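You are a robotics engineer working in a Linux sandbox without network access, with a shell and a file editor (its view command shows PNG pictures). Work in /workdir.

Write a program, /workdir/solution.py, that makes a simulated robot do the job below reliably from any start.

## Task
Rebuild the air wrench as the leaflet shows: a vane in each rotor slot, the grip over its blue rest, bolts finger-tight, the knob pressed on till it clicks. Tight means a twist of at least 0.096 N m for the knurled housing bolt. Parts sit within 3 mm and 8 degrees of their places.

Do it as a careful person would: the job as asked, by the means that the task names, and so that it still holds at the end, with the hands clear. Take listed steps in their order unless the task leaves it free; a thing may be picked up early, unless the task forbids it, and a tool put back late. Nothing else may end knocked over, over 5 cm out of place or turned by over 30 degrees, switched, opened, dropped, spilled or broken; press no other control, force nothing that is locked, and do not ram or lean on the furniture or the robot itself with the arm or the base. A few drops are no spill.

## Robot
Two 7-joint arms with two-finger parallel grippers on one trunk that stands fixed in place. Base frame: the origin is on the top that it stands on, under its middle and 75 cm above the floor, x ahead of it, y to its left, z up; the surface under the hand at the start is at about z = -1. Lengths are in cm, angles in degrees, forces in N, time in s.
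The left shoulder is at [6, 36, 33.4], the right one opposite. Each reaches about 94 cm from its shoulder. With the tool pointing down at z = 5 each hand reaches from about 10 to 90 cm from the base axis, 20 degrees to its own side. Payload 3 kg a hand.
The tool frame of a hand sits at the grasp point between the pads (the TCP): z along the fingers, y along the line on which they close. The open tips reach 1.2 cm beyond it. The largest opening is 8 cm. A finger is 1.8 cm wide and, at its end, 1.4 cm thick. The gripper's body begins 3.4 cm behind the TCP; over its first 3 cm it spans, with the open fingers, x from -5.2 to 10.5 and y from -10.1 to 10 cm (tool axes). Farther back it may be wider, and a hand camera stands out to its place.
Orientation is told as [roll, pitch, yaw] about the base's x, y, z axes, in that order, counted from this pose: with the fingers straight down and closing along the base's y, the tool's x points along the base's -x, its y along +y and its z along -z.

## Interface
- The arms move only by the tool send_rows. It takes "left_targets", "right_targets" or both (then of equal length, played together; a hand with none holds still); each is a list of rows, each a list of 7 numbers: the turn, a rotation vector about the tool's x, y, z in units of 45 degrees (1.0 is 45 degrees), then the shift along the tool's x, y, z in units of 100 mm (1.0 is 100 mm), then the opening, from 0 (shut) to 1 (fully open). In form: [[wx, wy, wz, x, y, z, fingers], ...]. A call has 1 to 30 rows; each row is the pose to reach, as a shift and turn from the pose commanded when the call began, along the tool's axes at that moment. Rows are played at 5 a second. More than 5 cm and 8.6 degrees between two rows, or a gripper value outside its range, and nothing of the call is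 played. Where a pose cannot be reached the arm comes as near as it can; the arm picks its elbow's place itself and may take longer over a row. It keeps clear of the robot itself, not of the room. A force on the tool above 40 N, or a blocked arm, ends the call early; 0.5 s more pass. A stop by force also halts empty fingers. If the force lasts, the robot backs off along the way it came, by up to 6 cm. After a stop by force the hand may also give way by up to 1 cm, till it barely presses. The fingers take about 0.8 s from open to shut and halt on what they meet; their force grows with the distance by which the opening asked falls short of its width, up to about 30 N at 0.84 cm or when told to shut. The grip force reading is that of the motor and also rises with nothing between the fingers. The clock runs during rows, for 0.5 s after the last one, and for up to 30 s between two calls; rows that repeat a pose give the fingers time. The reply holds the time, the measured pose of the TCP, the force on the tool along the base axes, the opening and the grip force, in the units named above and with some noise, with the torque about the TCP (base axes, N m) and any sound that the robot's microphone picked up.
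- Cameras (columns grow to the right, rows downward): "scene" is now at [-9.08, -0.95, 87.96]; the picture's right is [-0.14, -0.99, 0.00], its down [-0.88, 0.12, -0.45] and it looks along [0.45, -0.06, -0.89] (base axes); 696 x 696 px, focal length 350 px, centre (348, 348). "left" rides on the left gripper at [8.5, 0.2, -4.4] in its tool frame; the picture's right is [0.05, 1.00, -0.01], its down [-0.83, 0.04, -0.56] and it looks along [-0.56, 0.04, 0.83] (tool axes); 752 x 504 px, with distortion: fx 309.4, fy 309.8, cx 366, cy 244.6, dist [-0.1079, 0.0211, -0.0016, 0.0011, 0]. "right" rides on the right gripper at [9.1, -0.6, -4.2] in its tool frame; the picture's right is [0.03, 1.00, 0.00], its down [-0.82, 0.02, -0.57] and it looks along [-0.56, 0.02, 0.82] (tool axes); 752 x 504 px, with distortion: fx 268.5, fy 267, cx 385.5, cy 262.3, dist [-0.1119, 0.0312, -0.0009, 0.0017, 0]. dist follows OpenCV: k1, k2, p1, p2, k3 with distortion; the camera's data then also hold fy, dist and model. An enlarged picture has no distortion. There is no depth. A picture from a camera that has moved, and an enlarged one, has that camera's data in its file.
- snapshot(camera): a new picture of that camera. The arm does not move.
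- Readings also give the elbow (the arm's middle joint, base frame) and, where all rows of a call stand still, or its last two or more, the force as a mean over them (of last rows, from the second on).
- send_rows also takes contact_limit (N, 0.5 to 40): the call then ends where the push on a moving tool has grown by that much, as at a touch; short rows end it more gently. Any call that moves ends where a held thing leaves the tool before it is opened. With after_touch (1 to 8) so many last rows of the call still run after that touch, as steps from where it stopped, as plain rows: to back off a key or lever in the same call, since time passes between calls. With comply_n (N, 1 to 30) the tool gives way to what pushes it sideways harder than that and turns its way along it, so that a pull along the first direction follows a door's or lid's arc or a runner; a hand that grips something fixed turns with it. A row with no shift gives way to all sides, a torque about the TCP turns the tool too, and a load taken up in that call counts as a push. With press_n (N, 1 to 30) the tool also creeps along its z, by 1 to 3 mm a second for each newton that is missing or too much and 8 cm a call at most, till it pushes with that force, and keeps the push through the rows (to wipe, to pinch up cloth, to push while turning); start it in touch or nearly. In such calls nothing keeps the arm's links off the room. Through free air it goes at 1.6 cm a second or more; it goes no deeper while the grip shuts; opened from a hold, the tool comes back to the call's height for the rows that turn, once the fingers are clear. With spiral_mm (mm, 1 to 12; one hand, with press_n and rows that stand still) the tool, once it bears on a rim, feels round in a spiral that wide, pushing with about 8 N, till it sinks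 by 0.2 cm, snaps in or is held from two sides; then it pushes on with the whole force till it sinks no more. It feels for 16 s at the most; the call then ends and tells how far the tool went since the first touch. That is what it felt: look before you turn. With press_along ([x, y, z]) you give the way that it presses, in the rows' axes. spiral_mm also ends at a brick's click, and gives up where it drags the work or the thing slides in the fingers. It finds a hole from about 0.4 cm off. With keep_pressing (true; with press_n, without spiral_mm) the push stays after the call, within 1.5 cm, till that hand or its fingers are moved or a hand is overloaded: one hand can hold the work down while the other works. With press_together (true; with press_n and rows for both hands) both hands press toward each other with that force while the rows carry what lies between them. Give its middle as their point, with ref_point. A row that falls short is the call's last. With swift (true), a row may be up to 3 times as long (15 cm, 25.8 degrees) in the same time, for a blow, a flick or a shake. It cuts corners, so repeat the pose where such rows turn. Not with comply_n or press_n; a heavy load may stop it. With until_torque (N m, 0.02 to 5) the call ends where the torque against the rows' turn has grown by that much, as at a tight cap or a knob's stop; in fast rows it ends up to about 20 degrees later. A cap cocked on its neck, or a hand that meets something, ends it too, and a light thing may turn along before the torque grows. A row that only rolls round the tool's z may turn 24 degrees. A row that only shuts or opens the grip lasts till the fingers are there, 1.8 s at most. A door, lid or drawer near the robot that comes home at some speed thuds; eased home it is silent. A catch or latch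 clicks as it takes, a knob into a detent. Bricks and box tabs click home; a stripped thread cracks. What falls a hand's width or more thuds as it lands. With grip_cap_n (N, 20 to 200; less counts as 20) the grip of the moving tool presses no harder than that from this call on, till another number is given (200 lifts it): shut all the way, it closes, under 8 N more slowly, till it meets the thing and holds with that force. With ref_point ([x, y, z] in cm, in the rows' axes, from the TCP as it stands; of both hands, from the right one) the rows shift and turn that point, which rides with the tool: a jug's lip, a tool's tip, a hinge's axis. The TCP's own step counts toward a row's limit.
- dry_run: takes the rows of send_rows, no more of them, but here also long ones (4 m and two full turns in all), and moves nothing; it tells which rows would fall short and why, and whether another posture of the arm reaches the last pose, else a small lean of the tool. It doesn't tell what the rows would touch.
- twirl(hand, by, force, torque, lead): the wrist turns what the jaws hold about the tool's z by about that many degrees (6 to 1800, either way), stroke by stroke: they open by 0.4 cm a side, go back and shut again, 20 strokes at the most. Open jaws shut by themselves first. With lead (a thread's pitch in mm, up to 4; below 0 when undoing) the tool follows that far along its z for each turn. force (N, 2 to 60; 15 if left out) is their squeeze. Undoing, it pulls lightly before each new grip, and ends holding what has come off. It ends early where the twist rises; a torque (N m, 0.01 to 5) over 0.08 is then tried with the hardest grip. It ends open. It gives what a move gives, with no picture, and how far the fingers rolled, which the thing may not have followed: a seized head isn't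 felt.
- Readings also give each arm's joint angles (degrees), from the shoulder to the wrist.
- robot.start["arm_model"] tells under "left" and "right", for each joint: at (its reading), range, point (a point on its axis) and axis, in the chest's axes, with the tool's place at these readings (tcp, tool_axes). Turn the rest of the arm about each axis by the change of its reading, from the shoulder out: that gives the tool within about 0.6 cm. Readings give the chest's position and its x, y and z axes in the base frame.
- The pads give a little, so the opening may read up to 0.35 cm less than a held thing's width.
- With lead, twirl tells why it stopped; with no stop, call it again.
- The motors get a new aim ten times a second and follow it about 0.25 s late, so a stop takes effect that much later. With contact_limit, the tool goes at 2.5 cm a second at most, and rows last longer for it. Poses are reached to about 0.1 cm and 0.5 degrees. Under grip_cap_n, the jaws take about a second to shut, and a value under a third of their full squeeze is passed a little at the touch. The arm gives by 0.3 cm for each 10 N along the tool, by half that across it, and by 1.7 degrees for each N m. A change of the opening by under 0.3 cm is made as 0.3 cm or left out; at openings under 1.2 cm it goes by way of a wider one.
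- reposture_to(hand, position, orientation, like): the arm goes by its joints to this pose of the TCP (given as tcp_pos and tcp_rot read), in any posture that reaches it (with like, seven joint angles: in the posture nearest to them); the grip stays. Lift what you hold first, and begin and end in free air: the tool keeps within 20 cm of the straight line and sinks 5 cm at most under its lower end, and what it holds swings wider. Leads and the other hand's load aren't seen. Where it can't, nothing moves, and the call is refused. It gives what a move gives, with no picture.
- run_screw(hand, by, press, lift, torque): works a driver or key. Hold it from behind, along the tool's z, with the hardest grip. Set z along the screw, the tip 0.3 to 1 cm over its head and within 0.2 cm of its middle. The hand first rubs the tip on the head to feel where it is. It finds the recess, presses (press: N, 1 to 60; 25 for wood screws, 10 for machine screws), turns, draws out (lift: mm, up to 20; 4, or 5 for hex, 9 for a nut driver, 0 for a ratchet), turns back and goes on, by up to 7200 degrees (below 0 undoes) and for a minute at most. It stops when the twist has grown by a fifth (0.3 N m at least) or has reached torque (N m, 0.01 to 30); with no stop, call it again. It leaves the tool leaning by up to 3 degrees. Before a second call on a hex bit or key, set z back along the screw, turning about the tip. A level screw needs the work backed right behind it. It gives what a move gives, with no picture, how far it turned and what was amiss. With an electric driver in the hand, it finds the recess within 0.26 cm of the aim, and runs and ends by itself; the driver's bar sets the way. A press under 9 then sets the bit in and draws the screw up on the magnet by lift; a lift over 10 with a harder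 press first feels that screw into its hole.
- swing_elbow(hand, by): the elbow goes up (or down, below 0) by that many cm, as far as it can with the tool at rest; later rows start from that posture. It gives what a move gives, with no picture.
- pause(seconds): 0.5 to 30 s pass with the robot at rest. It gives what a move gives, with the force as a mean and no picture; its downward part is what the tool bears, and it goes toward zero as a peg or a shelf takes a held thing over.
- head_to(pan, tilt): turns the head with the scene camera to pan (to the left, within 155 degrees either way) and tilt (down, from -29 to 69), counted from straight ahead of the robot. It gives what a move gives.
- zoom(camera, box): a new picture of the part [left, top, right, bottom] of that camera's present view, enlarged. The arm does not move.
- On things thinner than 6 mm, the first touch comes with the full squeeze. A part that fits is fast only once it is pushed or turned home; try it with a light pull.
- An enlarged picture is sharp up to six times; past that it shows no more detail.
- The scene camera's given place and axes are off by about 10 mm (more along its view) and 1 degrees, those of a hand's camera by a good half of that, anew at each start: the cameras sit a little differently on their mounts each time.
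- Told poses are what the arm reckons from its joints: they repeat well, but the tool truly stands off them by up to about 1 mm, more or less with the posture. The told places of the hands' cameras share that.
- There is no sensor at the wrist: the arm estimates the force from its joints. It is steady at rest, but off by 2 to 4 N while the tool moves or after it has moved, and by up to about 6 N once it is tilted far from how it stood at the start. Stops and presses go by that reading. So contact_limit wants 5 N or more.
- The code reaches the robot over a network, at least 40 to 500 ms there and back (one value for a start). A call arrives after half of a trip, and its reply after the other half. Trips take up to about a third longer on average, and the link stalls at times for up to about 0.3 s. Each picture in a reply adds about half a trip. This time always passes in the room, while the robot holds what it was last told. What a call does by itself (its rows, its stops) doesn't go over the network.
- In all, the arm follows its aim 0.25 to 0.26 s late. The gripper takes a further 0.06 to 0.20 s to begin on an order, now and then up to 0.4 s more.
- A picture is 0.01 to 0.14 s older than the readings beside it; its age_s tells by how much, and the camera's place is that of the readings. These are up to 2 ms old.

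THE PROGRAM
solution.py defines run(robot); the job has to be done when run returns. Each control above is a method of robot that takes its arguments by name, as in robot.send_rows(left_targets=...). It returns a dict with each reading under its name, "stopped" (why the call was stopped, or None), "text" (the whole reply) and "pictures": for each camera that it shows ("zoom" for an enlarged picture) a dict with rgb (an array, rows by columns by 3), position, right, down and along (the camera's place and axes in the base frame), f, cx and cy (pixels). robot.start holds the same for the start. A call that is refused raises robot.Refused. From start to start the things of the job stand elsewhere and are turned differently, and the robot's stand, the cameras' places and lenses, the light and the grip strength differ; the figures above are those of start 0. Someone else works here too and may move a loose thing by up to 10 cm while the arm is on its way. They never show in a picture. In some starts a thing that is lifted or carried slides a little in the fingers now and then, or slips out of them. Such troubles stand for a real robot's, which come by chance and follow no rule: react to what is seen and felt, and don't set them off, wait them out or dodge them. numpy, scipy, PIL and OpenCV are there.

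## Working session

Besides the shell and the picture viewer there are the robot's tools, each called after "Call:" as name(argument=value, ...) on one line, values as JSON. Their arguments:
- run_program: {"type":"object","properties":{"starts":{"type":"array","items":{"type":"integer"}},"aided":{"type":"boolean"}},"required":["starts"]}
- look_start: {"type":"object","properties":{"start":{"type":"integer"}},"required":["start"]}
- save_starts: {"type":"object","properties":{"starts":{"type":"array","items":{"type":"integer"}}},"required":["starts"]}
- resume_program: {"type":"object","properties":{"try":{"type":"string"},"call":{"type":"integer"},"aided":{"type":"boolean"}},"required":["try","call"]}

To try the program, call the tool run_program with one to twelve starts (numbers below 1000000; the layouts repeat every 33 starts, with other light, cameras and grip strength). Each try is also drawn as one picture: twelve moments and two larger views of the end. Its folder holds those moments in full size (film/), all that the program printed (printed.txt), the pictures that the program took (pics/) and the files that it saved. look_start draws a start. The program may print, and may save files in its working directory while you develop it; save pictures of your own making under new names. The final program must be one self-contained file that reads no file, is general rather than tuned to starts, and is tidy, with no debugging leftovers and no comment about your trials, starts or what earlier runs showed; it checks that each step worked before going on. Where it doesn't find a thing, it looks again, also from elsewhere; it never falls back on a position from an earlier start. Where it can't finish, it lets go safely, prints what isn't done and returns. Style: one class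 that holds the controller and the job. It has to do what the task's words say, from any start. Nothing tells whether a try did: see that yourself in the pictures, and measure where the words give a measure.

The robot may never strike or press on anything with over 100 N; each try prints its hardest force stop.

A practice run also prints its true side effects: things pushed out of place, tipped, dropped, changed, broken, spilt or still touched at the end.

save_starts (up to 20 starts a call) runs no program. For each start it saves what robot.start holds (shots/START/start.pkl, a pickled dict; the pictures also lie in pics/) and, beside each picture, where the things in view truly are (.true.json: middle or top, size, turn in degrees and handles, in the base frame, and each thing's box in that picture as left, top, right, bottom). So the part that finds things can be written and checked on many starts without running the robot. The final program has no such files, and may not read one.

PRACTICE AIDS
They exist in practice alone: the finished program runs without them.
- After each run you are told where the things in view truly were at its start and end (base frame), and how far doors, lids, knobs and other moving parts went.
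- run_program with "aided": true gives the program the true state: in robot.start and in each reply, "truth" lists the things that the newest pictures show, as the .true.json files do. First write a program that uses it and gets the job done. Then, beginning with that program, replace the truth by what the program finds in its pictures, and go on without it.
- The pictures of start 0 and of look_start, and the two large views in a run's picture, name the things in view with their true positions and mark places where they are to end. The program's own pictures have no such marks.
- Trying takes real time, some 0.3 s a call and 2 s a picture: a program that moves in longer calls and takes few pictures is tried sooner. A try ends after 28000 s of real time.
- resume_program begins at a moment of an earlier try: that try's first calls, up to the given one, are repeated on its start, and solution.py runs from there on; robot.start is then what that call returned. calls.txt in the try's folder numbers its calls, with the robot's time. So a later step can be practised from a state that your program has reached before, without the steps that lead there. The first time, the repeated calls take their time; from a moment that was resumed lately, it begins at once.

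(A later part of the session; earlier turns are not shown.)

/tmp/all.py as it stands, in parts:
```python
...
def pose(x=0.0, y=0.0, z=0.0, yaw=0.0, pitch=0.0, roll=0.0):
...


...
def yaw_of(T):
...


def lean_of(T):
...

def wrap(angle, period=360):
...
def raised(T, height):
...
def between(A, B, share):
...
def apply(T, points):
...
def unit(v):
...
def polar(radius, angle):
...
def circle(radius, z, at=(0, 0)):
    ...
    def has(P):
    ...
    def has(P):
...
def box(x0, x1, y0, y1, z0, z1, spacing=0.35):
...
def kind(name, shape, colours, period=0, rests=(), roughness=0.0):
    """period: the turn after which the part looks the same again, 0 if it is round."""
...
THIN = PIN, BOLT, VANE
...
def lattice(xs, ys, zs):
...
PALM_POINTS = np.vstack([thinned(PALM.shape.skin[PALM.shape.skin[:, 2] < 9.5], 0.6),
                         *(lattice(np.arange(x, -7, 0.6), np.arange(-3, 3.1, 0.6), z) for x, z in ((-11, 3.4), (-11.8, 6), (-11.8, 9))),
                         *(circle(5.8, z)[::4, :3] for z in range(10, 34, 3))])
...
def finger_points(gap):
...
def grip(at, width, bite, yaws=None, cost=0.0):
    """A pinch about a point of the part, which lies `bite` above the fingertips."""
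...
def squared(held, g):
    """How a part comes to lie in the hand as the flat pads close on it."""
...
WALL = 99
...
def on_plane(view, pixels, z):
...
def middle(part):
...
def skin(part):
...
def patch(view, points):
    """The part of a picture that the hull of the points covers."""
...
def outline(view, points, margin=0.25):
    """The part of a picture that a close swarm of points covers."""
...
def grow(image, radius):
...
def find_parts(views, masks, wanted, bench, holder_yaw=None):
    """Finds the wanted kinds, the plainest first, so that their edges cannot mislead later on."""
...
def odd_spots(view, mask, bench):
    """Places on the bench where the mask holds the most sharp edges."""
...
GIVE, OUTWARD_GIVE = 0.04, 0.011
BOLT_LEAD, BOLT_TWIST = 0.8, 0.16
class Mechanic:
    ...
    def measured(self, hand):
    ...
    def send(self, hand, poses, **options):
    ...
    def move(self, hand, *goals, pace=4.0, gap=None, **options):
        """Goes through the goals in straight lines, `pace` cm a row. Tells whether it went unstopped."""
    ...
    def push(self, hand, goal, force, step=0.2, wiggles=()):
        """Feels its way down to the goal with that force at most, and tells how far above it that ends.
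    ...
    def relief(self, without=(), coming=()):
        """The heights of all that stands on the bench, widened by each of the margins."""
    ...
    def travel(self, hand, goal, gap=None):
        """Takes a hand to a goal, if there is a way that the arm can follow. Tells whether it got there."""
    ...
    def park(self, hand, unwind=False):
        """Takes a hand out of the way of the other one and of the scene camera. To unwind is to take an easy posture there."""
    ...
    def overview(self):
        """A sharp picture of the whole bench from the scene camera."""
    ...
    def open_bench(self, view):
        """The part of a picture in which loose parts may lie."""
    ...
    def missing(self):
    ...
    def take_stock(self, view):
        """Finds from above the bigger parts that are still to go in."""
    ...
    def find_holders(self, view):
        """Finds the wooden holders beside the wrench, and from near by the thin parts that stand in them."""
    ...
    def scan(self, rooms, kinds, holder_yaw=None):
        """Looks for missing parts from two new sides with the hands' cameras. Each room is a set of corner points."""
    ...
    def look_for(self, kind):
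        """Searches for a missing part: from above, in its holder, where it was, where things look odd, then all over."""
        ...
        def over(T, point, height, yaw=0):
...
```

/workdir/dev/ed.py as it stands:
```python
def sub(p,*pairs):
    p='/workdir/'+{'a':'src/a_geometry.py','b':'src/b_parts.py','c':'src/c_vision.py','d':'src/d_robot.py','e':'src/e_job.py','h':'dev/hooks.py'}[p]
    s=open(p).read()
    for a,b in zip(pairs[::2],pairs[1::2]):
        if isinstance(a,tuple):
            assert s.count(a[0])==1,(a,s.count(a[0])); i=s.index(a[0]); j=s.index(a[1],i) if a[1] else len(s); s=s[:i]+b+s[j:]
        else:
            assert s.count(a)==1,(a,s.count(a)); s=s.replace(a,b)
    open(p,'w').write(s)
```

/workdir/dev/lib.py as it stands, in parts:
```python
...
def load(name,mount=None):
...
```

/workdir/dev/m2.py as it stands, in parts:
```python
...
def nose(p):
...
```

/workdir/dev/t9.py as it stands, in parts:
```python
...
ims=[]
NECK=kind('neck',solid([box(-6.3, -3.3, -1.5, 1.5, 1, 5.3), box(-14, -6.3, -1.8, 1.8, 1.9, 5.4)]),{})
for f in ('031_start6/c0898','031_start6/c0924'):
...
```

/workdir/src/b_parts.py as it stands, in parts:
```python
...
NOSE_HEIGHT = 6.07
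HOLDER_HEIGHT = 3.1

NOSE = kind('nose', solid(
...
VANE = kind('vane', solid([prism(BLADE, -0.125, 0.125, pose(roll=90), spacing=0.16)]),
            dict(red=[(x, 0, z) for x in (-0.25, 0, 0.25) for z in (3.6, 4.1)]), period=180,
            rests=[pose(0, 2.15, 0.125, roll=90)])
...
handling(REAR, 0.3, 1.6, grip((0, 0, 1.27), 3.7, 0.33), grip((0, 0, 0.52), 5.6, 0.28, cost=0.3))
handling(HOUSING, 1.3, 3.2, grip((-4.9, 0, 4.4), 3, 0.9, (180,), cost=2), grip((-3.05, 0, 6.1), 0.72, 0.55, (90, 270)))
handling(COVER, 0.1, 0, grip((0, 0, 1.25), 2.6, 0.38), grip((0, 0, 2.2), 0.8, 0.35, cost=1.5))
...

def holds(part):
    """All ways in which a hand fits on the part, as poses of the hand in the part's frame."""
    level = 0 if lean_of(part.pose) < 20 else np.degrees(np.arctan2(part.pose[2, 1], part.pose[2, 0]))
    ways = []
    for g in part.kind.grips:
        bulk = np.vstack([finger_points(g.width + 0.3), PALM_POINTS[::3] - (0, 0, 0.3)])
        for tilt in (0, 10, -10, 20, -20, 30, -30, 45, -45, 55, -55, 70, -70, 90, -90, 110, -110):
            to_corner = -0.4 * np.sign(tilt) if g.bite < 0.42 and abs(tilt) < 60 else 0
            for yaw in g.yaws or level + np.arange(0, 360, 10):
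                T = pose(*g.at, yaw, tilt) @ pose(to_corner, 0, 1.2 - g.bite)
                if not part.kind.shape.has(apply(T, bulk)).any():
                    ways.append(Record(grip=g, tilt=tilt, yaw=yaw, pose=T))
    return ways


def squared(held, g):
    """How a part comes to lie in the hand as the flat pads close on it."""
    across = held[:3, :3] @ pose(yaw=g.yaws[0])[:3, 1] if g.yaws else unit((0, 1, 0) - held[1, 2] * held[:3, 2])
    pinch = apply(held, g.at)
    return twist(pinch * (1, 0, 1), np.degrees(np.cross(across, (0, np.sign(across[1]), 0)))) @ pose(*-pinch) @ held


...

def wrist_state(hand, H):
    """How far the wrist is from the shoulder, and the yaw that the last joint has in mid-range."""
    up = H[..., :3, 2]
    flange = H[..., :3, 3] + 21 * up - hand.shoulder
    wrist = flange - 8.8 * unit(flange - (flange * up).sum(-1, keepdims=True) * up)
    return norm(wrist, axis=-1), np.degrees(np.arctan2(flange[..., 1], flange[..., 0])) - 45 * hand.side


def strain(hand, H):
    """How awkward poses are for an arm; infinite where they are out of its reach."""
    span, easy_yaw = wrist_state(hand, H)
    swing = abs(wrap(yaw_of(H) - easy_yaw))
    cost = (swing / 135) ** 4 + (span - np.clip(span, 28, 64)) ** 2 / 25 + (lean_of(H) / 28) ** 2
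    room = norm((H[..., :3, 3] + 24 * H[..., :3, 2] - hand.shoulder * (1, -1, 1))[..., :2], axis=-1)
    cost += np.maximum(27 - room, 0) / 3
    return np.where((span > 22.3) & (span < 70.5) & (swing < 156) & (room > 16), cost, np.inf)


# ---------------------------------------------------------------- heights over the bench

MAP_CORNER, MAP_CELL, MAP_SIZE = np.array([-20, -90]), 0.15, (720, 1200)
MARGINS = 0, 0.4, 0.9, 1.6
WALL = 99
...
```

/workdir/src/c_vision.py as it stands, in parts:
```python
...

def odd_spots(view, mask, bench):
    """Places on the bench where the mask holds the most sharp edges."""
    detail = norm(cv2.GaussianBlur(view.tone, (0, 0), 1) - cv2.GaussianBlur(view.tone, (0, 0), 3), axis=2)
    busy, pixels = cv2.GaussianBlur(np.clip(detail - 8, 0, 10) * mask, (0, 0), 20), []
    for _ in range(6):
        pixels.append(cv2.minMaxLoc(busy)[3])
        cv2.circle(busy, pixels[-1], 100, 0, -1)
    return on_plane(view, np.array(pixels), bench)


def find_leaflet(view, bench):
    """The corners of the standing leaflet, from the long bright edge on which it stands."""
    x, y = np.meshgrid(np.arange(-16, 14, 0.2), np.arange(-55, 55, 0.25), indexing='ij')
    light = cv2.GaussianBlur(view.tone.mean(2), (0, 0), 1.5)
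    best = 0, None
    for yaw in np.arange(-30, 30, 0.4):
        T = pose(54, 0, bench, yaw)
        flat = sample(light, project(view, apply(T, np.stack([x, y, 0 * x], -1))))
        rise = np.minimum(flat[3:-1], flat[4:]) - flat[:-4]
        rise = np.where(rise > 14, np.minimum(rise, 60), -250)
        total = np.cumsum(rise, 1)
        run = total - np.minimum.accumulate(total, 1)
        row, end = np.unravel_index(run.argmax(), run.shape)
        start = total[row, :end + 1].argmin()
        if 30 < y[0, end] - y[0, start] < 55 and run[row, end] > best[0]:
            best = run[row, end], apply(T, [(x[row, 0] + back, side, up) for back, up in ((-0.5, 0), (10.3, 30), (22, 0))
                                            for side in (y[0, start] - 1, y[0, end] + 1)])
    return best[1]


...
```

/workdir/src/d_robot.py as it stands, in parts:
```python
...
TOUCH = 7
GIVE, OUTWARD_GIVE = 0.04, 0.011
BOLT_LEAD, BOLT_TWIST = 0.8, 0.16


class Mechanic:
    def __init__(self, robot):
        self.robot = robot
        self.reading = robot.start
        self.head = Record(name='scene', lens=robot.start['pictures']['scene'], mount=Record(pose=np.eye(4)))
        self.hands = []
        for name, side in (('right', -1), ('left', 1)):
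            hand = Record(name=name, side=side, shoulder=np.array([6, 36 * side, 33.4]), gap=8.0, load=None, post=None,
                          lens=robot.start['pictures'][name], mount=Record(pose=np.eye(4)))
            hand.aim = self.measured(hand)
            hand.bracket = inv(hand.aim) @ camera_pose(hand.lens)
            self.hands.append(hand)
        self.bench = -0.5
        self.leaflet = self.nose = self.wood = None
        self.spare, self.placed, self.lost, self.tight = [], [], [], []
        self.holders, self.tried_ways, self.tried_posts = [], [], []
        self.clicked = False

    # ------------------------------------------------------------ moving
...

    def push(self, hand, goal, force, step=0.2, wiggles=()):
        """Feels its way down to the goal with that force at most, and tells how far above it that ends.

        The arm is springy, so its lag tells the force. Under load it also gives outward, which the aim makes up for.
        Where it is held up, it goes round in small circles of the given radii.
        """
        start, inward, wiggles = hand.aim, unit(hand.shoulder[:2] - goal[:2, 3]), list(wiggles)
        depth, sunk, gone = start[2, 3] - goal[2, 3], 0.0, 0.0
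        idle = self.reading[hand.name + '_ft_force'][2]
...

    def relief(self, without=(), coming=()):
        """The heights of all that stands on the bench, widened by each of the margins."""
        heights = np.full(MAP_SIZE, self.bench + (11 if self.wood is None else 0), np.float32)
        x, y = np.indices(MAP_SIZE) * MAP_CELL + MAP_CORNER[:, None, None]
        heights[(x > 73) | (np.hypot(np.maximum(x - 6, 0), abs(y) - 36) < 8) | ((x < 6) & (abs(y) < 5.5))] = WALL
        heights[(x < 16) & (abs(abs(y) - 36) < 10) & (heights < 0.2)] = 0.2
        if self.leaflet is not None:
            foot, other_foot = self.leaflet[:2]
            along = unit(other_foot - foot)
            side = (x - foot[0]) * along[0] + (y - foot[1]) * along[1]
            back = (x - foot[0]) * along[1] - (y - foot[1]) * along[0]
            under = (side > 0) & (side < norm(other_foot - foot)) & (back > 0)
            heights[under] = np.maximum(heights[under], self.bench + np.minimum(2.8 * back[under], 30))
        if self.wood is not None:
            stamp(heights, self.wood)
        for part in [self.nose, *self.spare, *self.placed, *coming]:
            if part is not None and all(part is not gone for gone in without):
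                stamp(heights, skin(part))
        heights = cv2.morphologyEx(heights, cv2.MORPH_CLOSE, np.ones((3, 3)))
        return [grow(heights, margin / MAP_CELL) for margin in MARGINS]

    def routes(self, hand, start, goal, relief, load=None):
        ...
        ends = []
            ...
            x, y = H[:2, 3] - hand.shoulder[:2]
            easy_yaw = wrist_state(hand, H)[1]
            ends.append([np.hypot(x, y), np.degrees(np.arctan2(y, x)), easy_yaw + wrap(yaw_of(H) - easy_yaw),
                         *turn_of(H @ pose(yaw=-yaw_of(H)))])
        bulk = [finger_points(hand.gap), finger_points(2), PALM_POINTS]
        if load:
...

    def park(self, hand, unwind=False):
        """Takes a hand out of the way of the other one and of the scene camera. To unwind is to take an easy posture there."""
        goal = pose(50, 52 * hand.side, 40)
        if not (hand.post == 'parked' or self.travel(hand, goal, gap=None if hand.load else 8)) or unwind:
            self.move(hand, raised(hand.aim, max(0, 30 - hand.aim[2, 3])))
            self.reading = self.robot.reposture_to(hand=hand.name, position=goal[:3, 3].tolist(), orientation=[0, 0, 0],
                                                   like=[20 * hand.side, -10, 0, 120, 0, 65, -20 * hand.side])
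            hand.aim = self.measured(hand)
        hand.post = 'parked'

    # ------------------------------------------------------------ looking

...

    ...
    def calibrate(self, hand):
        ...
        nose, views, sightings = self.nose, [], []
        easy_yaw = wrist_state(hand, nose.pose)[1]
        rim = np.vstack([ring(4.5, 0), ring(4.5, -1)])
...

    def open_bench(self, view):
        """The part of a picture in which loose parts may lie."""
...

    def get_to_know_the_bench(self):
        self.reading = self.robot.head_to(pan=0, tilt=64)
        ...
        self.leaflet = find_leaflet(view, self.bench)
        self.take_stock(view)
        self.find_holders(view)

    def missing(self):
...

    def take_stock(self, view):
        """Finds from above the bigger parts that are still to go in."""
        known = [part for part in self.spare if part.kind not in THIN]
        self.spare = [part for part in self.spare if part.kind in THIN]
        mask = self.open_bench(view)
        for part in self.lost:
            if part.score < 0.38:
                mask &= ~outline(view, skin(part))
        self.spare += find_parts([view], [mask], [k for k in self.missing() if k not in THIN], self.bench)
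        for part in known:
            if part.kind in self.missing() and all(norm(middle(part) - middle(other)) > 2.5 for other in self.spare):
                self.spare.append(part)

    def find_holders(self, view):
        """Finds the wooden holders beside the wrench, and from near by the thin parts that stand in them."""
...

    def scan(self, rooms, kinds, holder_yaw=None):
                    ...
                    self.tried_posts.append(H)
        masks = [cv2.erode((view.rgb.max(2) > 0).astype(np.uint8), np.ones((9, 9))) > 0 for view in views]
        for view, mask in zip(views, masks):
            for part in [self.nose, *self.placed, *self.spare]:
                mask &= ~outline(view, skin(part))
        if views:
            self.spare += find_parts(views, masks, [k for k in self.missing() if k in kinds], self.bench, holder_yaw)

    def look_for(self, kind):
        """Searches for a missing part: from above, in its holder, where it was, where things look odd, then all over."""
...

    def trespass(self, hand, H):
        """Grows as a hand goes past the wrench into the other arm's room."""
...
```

View /workdir/pics/t.png

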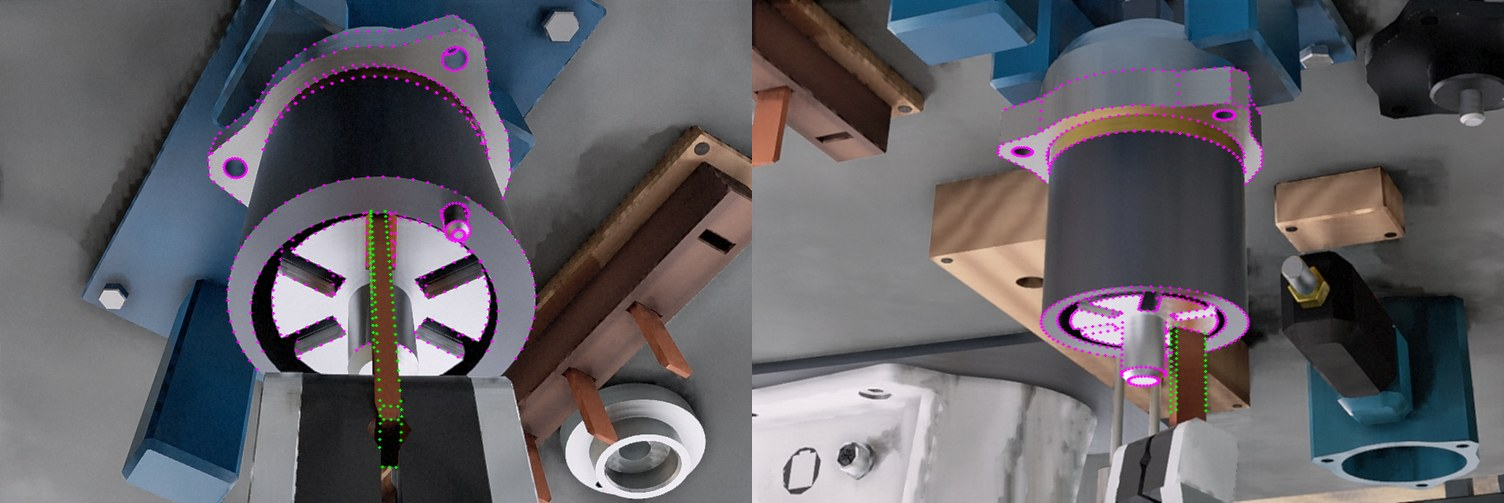

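```bash
cd /workdir/dev; grep -h "find_parts [0-9]* None" ../runs/031_*/log.txt ../runs/01[4-6]*/log.txt | grep -o "[a-z]\{3\}([^)]*l[0-9.]*)[0-9.]*" | sed 's/(.*l\([0-9]*\)\..)/ \1 /' | awk '$3<0.56' | sort | tr '\n' ';'; python3 - <<'E'
import pickle
d=pickle.load(open('../shots/0/start.pkl','rb'))
for h in ('left','right'):
    m=d['arm_model'][h]; print(h, type(m), list(m)[:6] if isinstance(m,dict) else len(m))
    J=m['joints'] if 'joints' in m else m
    print([ (j['at'],j['range']) for j in J] if isinstance(J,list) else J)
E
```

```text
bea 0 0.48;bea 0 0.49;bea 0 0.51;bea 0 0.52;bea 0 0.52;bea 0 0.53;bea 0 0.54;bea 0 0.55;cov 0 0.35;cov 0 0.36;cov 0 0.45;cov 0 0.48;cov 0 0.49;cov 0 0.50;cov 0 0.52;cov 0 0.54;cov 0 0.55;cov 0 0.55;kno 0 0.37;kno 0 0.44;kno 0 0.45;kno 0 0.45;kno 0 0.51;kno 0 0.51;kno 0 0.52;rot 0 0.48;rot 0 0.49;rot 0 0.51;rot 0 0.53;rot 0 0.54;rot 0 0.54;rot 0 0.55;rot 81 0.41;rot 88 0.31;rot 88 0.48;van 93 0.30;left <class 'dict'> ['at', 'range', 'point', 'axis', 'slides', 'tcp']
{'at': [14.95, 16.52, 2.94, 104.66, -0.96, 58.82, 18.28], 'range': [[-164.0, 164.0], [-99.0, 99.0], [-164.0, 164.0], [6.0, 174.0], [-164.0, 164.0], [-33.0, 179.0], [-209.0, 119.0]], 'point': [[6.0, 36.0, 0.0], [6.0, 36.0, 0.0], [14.68, 33.68, 30.3], [22.2, 31.24, 27.96], [57.5, 19.73, 15.15], [57.5, 19.73, 15.15], [65.86, 16.96, 4.46]], 'axis': [[0.0, 0.0, -1.0], [0.258, 0.9661, 0.0], [-0.2747, 0.0733, -0.9587], [0.3052, 0.9522, -0.0146], [-0.8126, 0.2684, 0.5173], [0.3134, 0.9496, -0.0003], [-0.0004, 0.0004, 1.0]], 'slides': [False, False, False, False, False, False, False], 'tcp': [65.87, 16.96, -5.54], 'tool_axes': [[-1.0, -0.0002, -0.0004], [-0.0002, 1.0, -0.0004], [0.0004, -0.0004, -1.0]]}
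right <class 'dict'> ['at', 'range', 'point', 'axis', 'slides', 'tcp']
{'at': [0.71, -16.41, 4.33, 137.3, 1.42, 59.08, 4.14], 'range': [[-164.0, 164.0], [-99.0, 99.0], [-164.0, 164.0], [6.0, 174.0], [-164.0, 164.0], [-33.0, 179.0], [-209.0, 119.0]], 'point': [[6.0, -36.0, 0.0], [6.0, -36.0, 0.0], [-2.93, -36.11, 30.32], [4.96, -35.39, 32.64], [42.02, -32.5, 19.98], [42.02, -32.5, 19.98], [50.8, -31.87, 9.28]], 'axis': [[0.0, 0.0, 1.0], [-0.0124, 0.9999, 0.0], [-0.2825, -0.0035, 0.9593], [-0.0848, 0.9962, -0.0213], [0.8556, 0.0619, -0.5139], [-0.0722, 0.9974, -0.0001], [-0.0001, -0.0001, -1.0]], 'slides': [False, False, False, False, False, False, False], 'tcp': [50.8, -31.87, -0.72], 'tool_axes': [[-1.0, 0.0001, 0.0001], [0.0001, 1.0, -0.0001], [-0.0001, -0.0001, -1.0]]}
```

```bash
cd /workdir/dev; python3 - <<'E'
from ed import sub
sub('b',"box(-6.3, -3.3, -1.5, 1.5, 1, 5.3), box(-14, -6.3, -1.8, 1.8, 1.9, 5.4)","box(-6.3, -3.3, -1.5, 1.5, 1, 5.8), box(-14, -6.3, -1.6, 1.6, 1.9, 5.4)",
"grip((-4.9, 0, 4.4), 3, 0.9, (180,), cost=2), grip((-3.05, 0, 6.1), 0.72, 0.55, (90, 270)))",
"grip((-4.9, 0, 4.4), 3, 0.9, (180,)), grip((-4.9, 0, 4.4), 3, 0.9, (0,), cost=5),\n         grip((-3.05, 0, 6.3), 0.72, 0.33, (90, 270), cost=3))",
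"HOLDER_HEIGHT = 3.1\n","PLATE_HEIGHT = 0.8\nHOLDER_HEIGHT = 3.1\n",
"for z in (3.6, 4.1)]","for z in (3.6, 4, 4.25)]",
("def holds(part):","def squared("),'''def holds(part, finely=False):
    """Ways in which a hand fits on the part from above: for each grip, poses of the hand in the part's frame."""
    level = 0 if lean_of(part.pose) < 20 else np.degrees(np.arctan2(part.pose[2, 1], part.pose[2, 0]))
    tilts = range(-115, 116, 5) if finely else (0, 10, -10, 20, -20, 30, -30, 45, -45, 55, -55, 70, -70, 90, -90, 110, -110)
    for g in part.kind.grips:
        bulk = np.vstack([finger_points(g.width + 0.3), PALM_POINTS[::3] - (0, 0, 0.3)])
        turned = np.array([pose(*g.at, yaw) for yaw in g.yaws or level + np.arange(0, 360, 5 if finely else 10)])
        tilted = [pose(pitch=tilt) @ pose(aside - 0.4 * np.sign(tilt) * (g.bite < 0.42 and abs(tilt) < 60), 0, 1.2 - g.bite)
                  for tilt in tilts for aside in ((0, -0.3, 0.3) if finely else (0,))]
        poses = (turned[:, None] @ tilted).reshape(-1, 4, 4)
        yield g, np.array([T for T in poses[upright(part.pose @ poses)] if not part.kind.shape.has(apply(T, bulk)).any()]).reshape(-1, 4, 4)


def upright(poses):
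    return (lean_of(poses) < 57) & (abs(poses[:, 2, 1]) < 0.3)


''',
("def wrist_state(hand, H):","# ---------------------------------------------------------------- heights"),'''def wrist_state(hand, H):
    """How far the wrist is from the shoulder, how far it is bent back, and the yaw that the last joint has in mid-range."""
    up = H[..., :3, 2]
    flange = H[..., :3, 3] + 21 * up - hand.shoulder
    wrist = flange - 8.8 * unit(flange - (flange * up).sum(-1, keepdims=True) * up)
    span = norm(wrist, axis=-1)
    forearm = np.arccos(np.minimum((span ** 2 + 476) / (78.6 * span), 1)) - np.arcsin(wrist[..., 2] / span)
    bend = np.degrees(forearm - np.arcsin((up * unit(flange * (1, 1, 0))).sum(-1))) - 78
    return span, bend, np.degrees(np.arctan2(flange[..., 1], flange[..., 0])) - 45 * hand.side


def strain(hand, H):
    """How awkward poses are for an arm; infinite where they are out of its reach."""
    span, bend, easy_yaw = wrist_state(hand, H)
    swing = abs(wrap(yaw_of(H) - easy_yaw))
    cost = (swing / 135) ** 4 + (span - np.clip(span, 28, 64)) ** 2 / 25 + (lean_of(H) / 28) ** 2 + np.clip(bend - 10, 0, 45) ** 2 / 300
    room = norm((H[..., :3, 3] + 24 * H[..., :3, 2] - hand.shoulder * (1, -1, 1))[..., :2], axis=-1)
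    cost += np.maximum(27 - room, 0) / 3
    return np.where((span > 22.3) & (span < 70.5) & (swing < 156) & (room > 14), cost, np.inf)


''')
sub('c',("def odd_spots(","def find_leaflet"),'''def odd_spots(view, mask, bench, before=None):
    """Places on the bench where the mask holds the most sharp edges, or the most that an earlier picture lacks."""
    now, then = (norm(cv2.GaussianBlur(v.tone, (0, 0), 1) - cv2.GaussianBlur(v.tone, (0, 0), 3), axis=2) for v in (view, before or view))
    if before:
        now -= grow(cv2.resize(then, now.shape[::-1]), 2)
    busy, pixels = cv2.GaussianBlur(np.clip(now - 8, 0, 10) * mask, (0, 0), 20), []
    for _ in range(4):
        pixels.append(cv2.minMaxLoc(busy)[3])
        cv2.circle(busy, pixels[-1], 100, 0, -1)
    return list(on_plane(view, np.array(pixels), bench))


''')
sub('d',"BOLT_LEAD, BOLT_TWIST = 0.8, 0.16\n","WIGGLES = 4, 4, 10, 17, 24\nBOLT_LEAD, BOLT_TWIST = 0.8, 0.16\nPARKING = 20, 20, -12, 20, 65, -12, 20\n",
"self.leaflet = self.nose = self.wood = None","self.leaflet = self.nose = self.wood = self.first_view = None",
"        self.clicked = False\n","        self.clicked, self.parking = False, PARKING[0]\n",
("    def push(self","    def relief("),'''    def push(self, hand, goal, force, step=0.2, wiggles=(), beyond=0.0):
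        """Feels its way down to the goal, or that far beyond it, with that force at most. Tells how far above the goal it ends.

        The arm is springy, so its lag tells the force. Under load it also gives outward, which the aim makes up for.
        Where it is held up, it goes round in a small circle at each of the loads in `wiggles`.
        """
        start, inward, circles = hand.aim, unit(hand.shoulder[:2] - goal[:2, 3]), 0
        depth, sunk, gone = start[2, 3] - goal[2, 3], 0.0, 0.0
        idle = self.reading[hand.name + '_ft_force'][2]
        while gone < depth + beyond - 0.06:
            load = max((sunk - gone) / GIVE - 1, self.reading[hand.name + '_ft_force'][2] - idle - 5, 0)
            if circles < len(wiggles) and load > wiggles[circles] and gone < depth - 0.2:
                aim, centre, radius = hand.aim, pose(*hand.aim[:3, 3]), 0.2 if circles else 0.12
                circling = [centre @ pose(*polar(radius, 90 * k), yaw=1.5 * (-1) ** k) @ inv(centre) @ aim for k in range(9)]
                self.send(hand, [*np.repeat(circling, 2, 0), aim, aim])
                circles += 1
            elif load < force - 1:
                sunk += np.clip(min(depth + beyond - gone, (force - load) * GIVE + 0.1), 0.1, step if load < 8 else 0.15)
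                aim = pose(*inward * load * OUTWARD_GIVE) @ between(start, goal, min(gone + step, depth) / depth)
                aim[2, 3] = start[2, 3] - sunk
                self.send(hand, [aim, aim])
            else:
                break
            gone = start[2, 3] - self.measured(hand)[2, 3]
            if self.reading['stopped']:
                return depth - gone
            if self.reading.get('heard'):
                break
        if sunk - gone > 0.12:
            self.send(hand, [between(start, goal, gone / depth)] * 2)
        return depth - gone

''',
"0.04, 0.011","0.04, 0.014",
"""        heights[(x > 73) | (np.hypot(np.maximum(x - 6, 0), abs(y) - 36) < 8) | ((x < 6) & (abs(y) < 5.5))] = WALL
""","""        from_arm = np.hypot(np.maximum(x - 6, 0), abs(y) - 36)
        heights[from_arm < 8] = 11
        heights[(x > 73) | (from_arm < 6.5) | ((x < 6) & (abs(y) < 5.5))] = WALL
""",
"""            easy_yaw = wrist_state(hand, H)[1]
            ends.append([np.hypot(x, y), np.degrees(np.arctan2(y, x)), easy_yaw + wrap(yaw_of(H) - easy_yaw),
""","""            about = wrist_state(hand, H)[2] + (H is hand.aim) * hand.side * (self.reading[hand.name + '_joint angles'][6] + 45) / 2
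            ends.append([np.hypot(x, y), np.degrees(np.arctan2(y, x)), about + wrap(yaw_of(H) - about),
""",
("    def park(self","    # ------------------------------------------------------------ looking"),'''    def park(self, hand, unwind=False):
        """Takes a hand out of the way of the other one and of the scene camera. To unwind is to take an easy posture there."""
        goal = pose(*hand.shoulder[:2] + polar(47, self.parking * hand.side), 40, (self.parking - 20) * hand.side)
        if not ((hand.post == 'parked' and not unwind) or self.travel(hand, goal, gap=None if hand.load else 8)) or unwind:
            self.move(hand, raised(hand.aim, max(0, 30 - hand.aim[2, 3])))
            self.reading = self.robot.reposture_to(hand=hand.name, position=goal[:3, 3].tolist(), orientation=[0, 0, float(yaw_of(goal))],
                                                   like=[-self.parking, -10, 0, 120, 0, 65, -20])
            hand.aim = self.measured(hand)
        hand.post = 'parked'

''',
"        easy_yaw = wrist_state(hand, nose.pose)[1]","        easy_yaw = wrist_state(hand, nose.pose)[2]",
("    def open_bench(","    def get_to_know"),'''    def open_bench(self, view, level=0.0):
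        """The part of a picture in which loose parts may lie, at that level over the bench."""
        mask = cv2.erode((view.rgb.max(2) > 0).astype(np.uint8), np.ones((9, 9))) > 0
        v, u = np.nonzero(mask)
        x, y, _ = on_plane(view, np.c_[u, v], self.bench).T
        mask[v, u] = (x < 75) & (abs(y) < 63) & ((x > 16.3) | (abs(abs(y) - 36) > 10.5)) & ((x > 9.8) | (abs(y) > 3.3)) & ((x > 5) | (abs(y) > 5.5))
        if self.leaflet is not None:
            mask &= ~patch(view, self.leaflet if view.mount is self.head.mount else self.leaflet_foot(view))
        for part in [self.nose, *self.placed, *self.spare] if self.nose else []:
            points = skin(part)
            mask &= ~outline(view, points[points[:, 2] > self.bench + level + 0.15] if part is self.nose else points)
        return mask

''',
"""        self.take_stock(view)
        self.find_holders(view)
""","""        self.first_view = view
        self.take_stock(view)
        self.find_holders(view)
""",
("    def take_stock(","    def find_holders"),'''    def take_stock(self, view):
        """Finds from above the bigger parts that are still to go in. Returns the spots of those that are doubtful."""
        known = [part for part in self.spare if part.kind not in THIN]
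        self.spare = [part for part in self.spare if part.kind in THIN]
        found = find_parts([view], [self.open_bench(view)], [k for k in self.missing() if k not in THIN], self.bench)
        self.spare += [part for part in found if part.score > 0.42]
        for part in known:
            if part.kind in self.missing() and all(norm(middle(part) - middle(other)) > 2.5 for other in self.spare):
                self.spare.append(part)
        return [middle(part) for part in found if part.score <= 0.42 and part.kind in self.missing()]

''',
"""        masks = [cv2.erode((view.rgb.max(2) > 0).astype(np.uint8), np.ones((9, 9))) > 0 for view in views]
        for view, mask in zip(views, masks):
            for part in [self.nose, *self.placed, *self.spare]:
                mask &= ~outline(view, skin(part))
        if views:
            self.spare += find_parts(views, masks, [k for k in self.missing() if k in kinds], self.bench, holder_yaw)
""","""        for level in (0, PLATE_HEIGHT)[:1 + (holder_yaw is None)] if views else ():
            masks = [self.open_bench(view, level) & (outline(view, skin(self.nose)) | (level == 0)) for view in views]
            self.spare += find_parts(views, masks, [k for k in self.missing() if k in kinds], self.bench + level, holder_yaw)
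""",
("    def look_for(","    def trespass"),'''    def look_for(self, *kinds):
        """Searches for missing parts: from above, where things have changed, where they were, behind the arms, then all over."""
        view = self.overview()
        spots = self.take_stock(view)
        last = [middle(part) for part in self.lost if part.kind in kinds][-1:]
        if last:
            spots += odd_spots(view, self.open_bench(view, PLATE_HEIGHT), self.bench, self.first_view)[:2] + last
        spots += [(x, y * side) for x, y in ((21, 42), (10, 52)) for side in (-1, 1)]
        spots += odd_spots(view, self.open_bench(view) & ~outline(view, self.wood, 1.2), self.bench)
        spots += sorted(lattice(np.arange(8, 66, 11), np.arange(-55, 56, 11), 0), key=lambda spot: norm(spot - [*last, (35, 0, 0)][0]))
        room = lattice((-7, 7), (-7, 7), (self.bench, self.bench + 3))
        for place in [h for h in self.holders if any(k in h[1] for k in kinds)] + [([room + (*s[:2], 0)], kinds) for s in spots]:
            if not any(kind in kinds for kind in self.missing()):
                return
            self.scan(*place)
        raise RuntimeError(f'a {self.missing()[0].name} cannot be found')

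''')
E
grep -n "leaflet" ../src/*.py | cut -c1-170
```

```text
../src/a_geometry.py:1:"""Rebuilds the air wrench in the order of its leaflet.
../src/c_vision.py:371:def find_leaflet(view, bench):
../src/c_vision.py:372:    """The corners of the standing leaflet, from the long bright edge on which it stands."""
../src/d_robot.py:26:        self.leaflet = self.nose = self.wood = self.first_view = None
../src/d_robot.py:126:        if self.leaflet is not None:
../src/d_robot.py:127:            foot, other_foot = self.leaflet[:2]
../src/d_robot.py:290:        if self.leaflet is not None:
../src/d_robot.py:291:            mask &= ~patch(view, self.leaflet if view.mount is self.head.mount else self.leaflet_foot(view))
../src/d_robot.py:302:        self.leaflet = find_leaflet(view, self.bench)
../src/d_robot.py:315:        self.leaflet = find_leaflet(view, self.bench)
```

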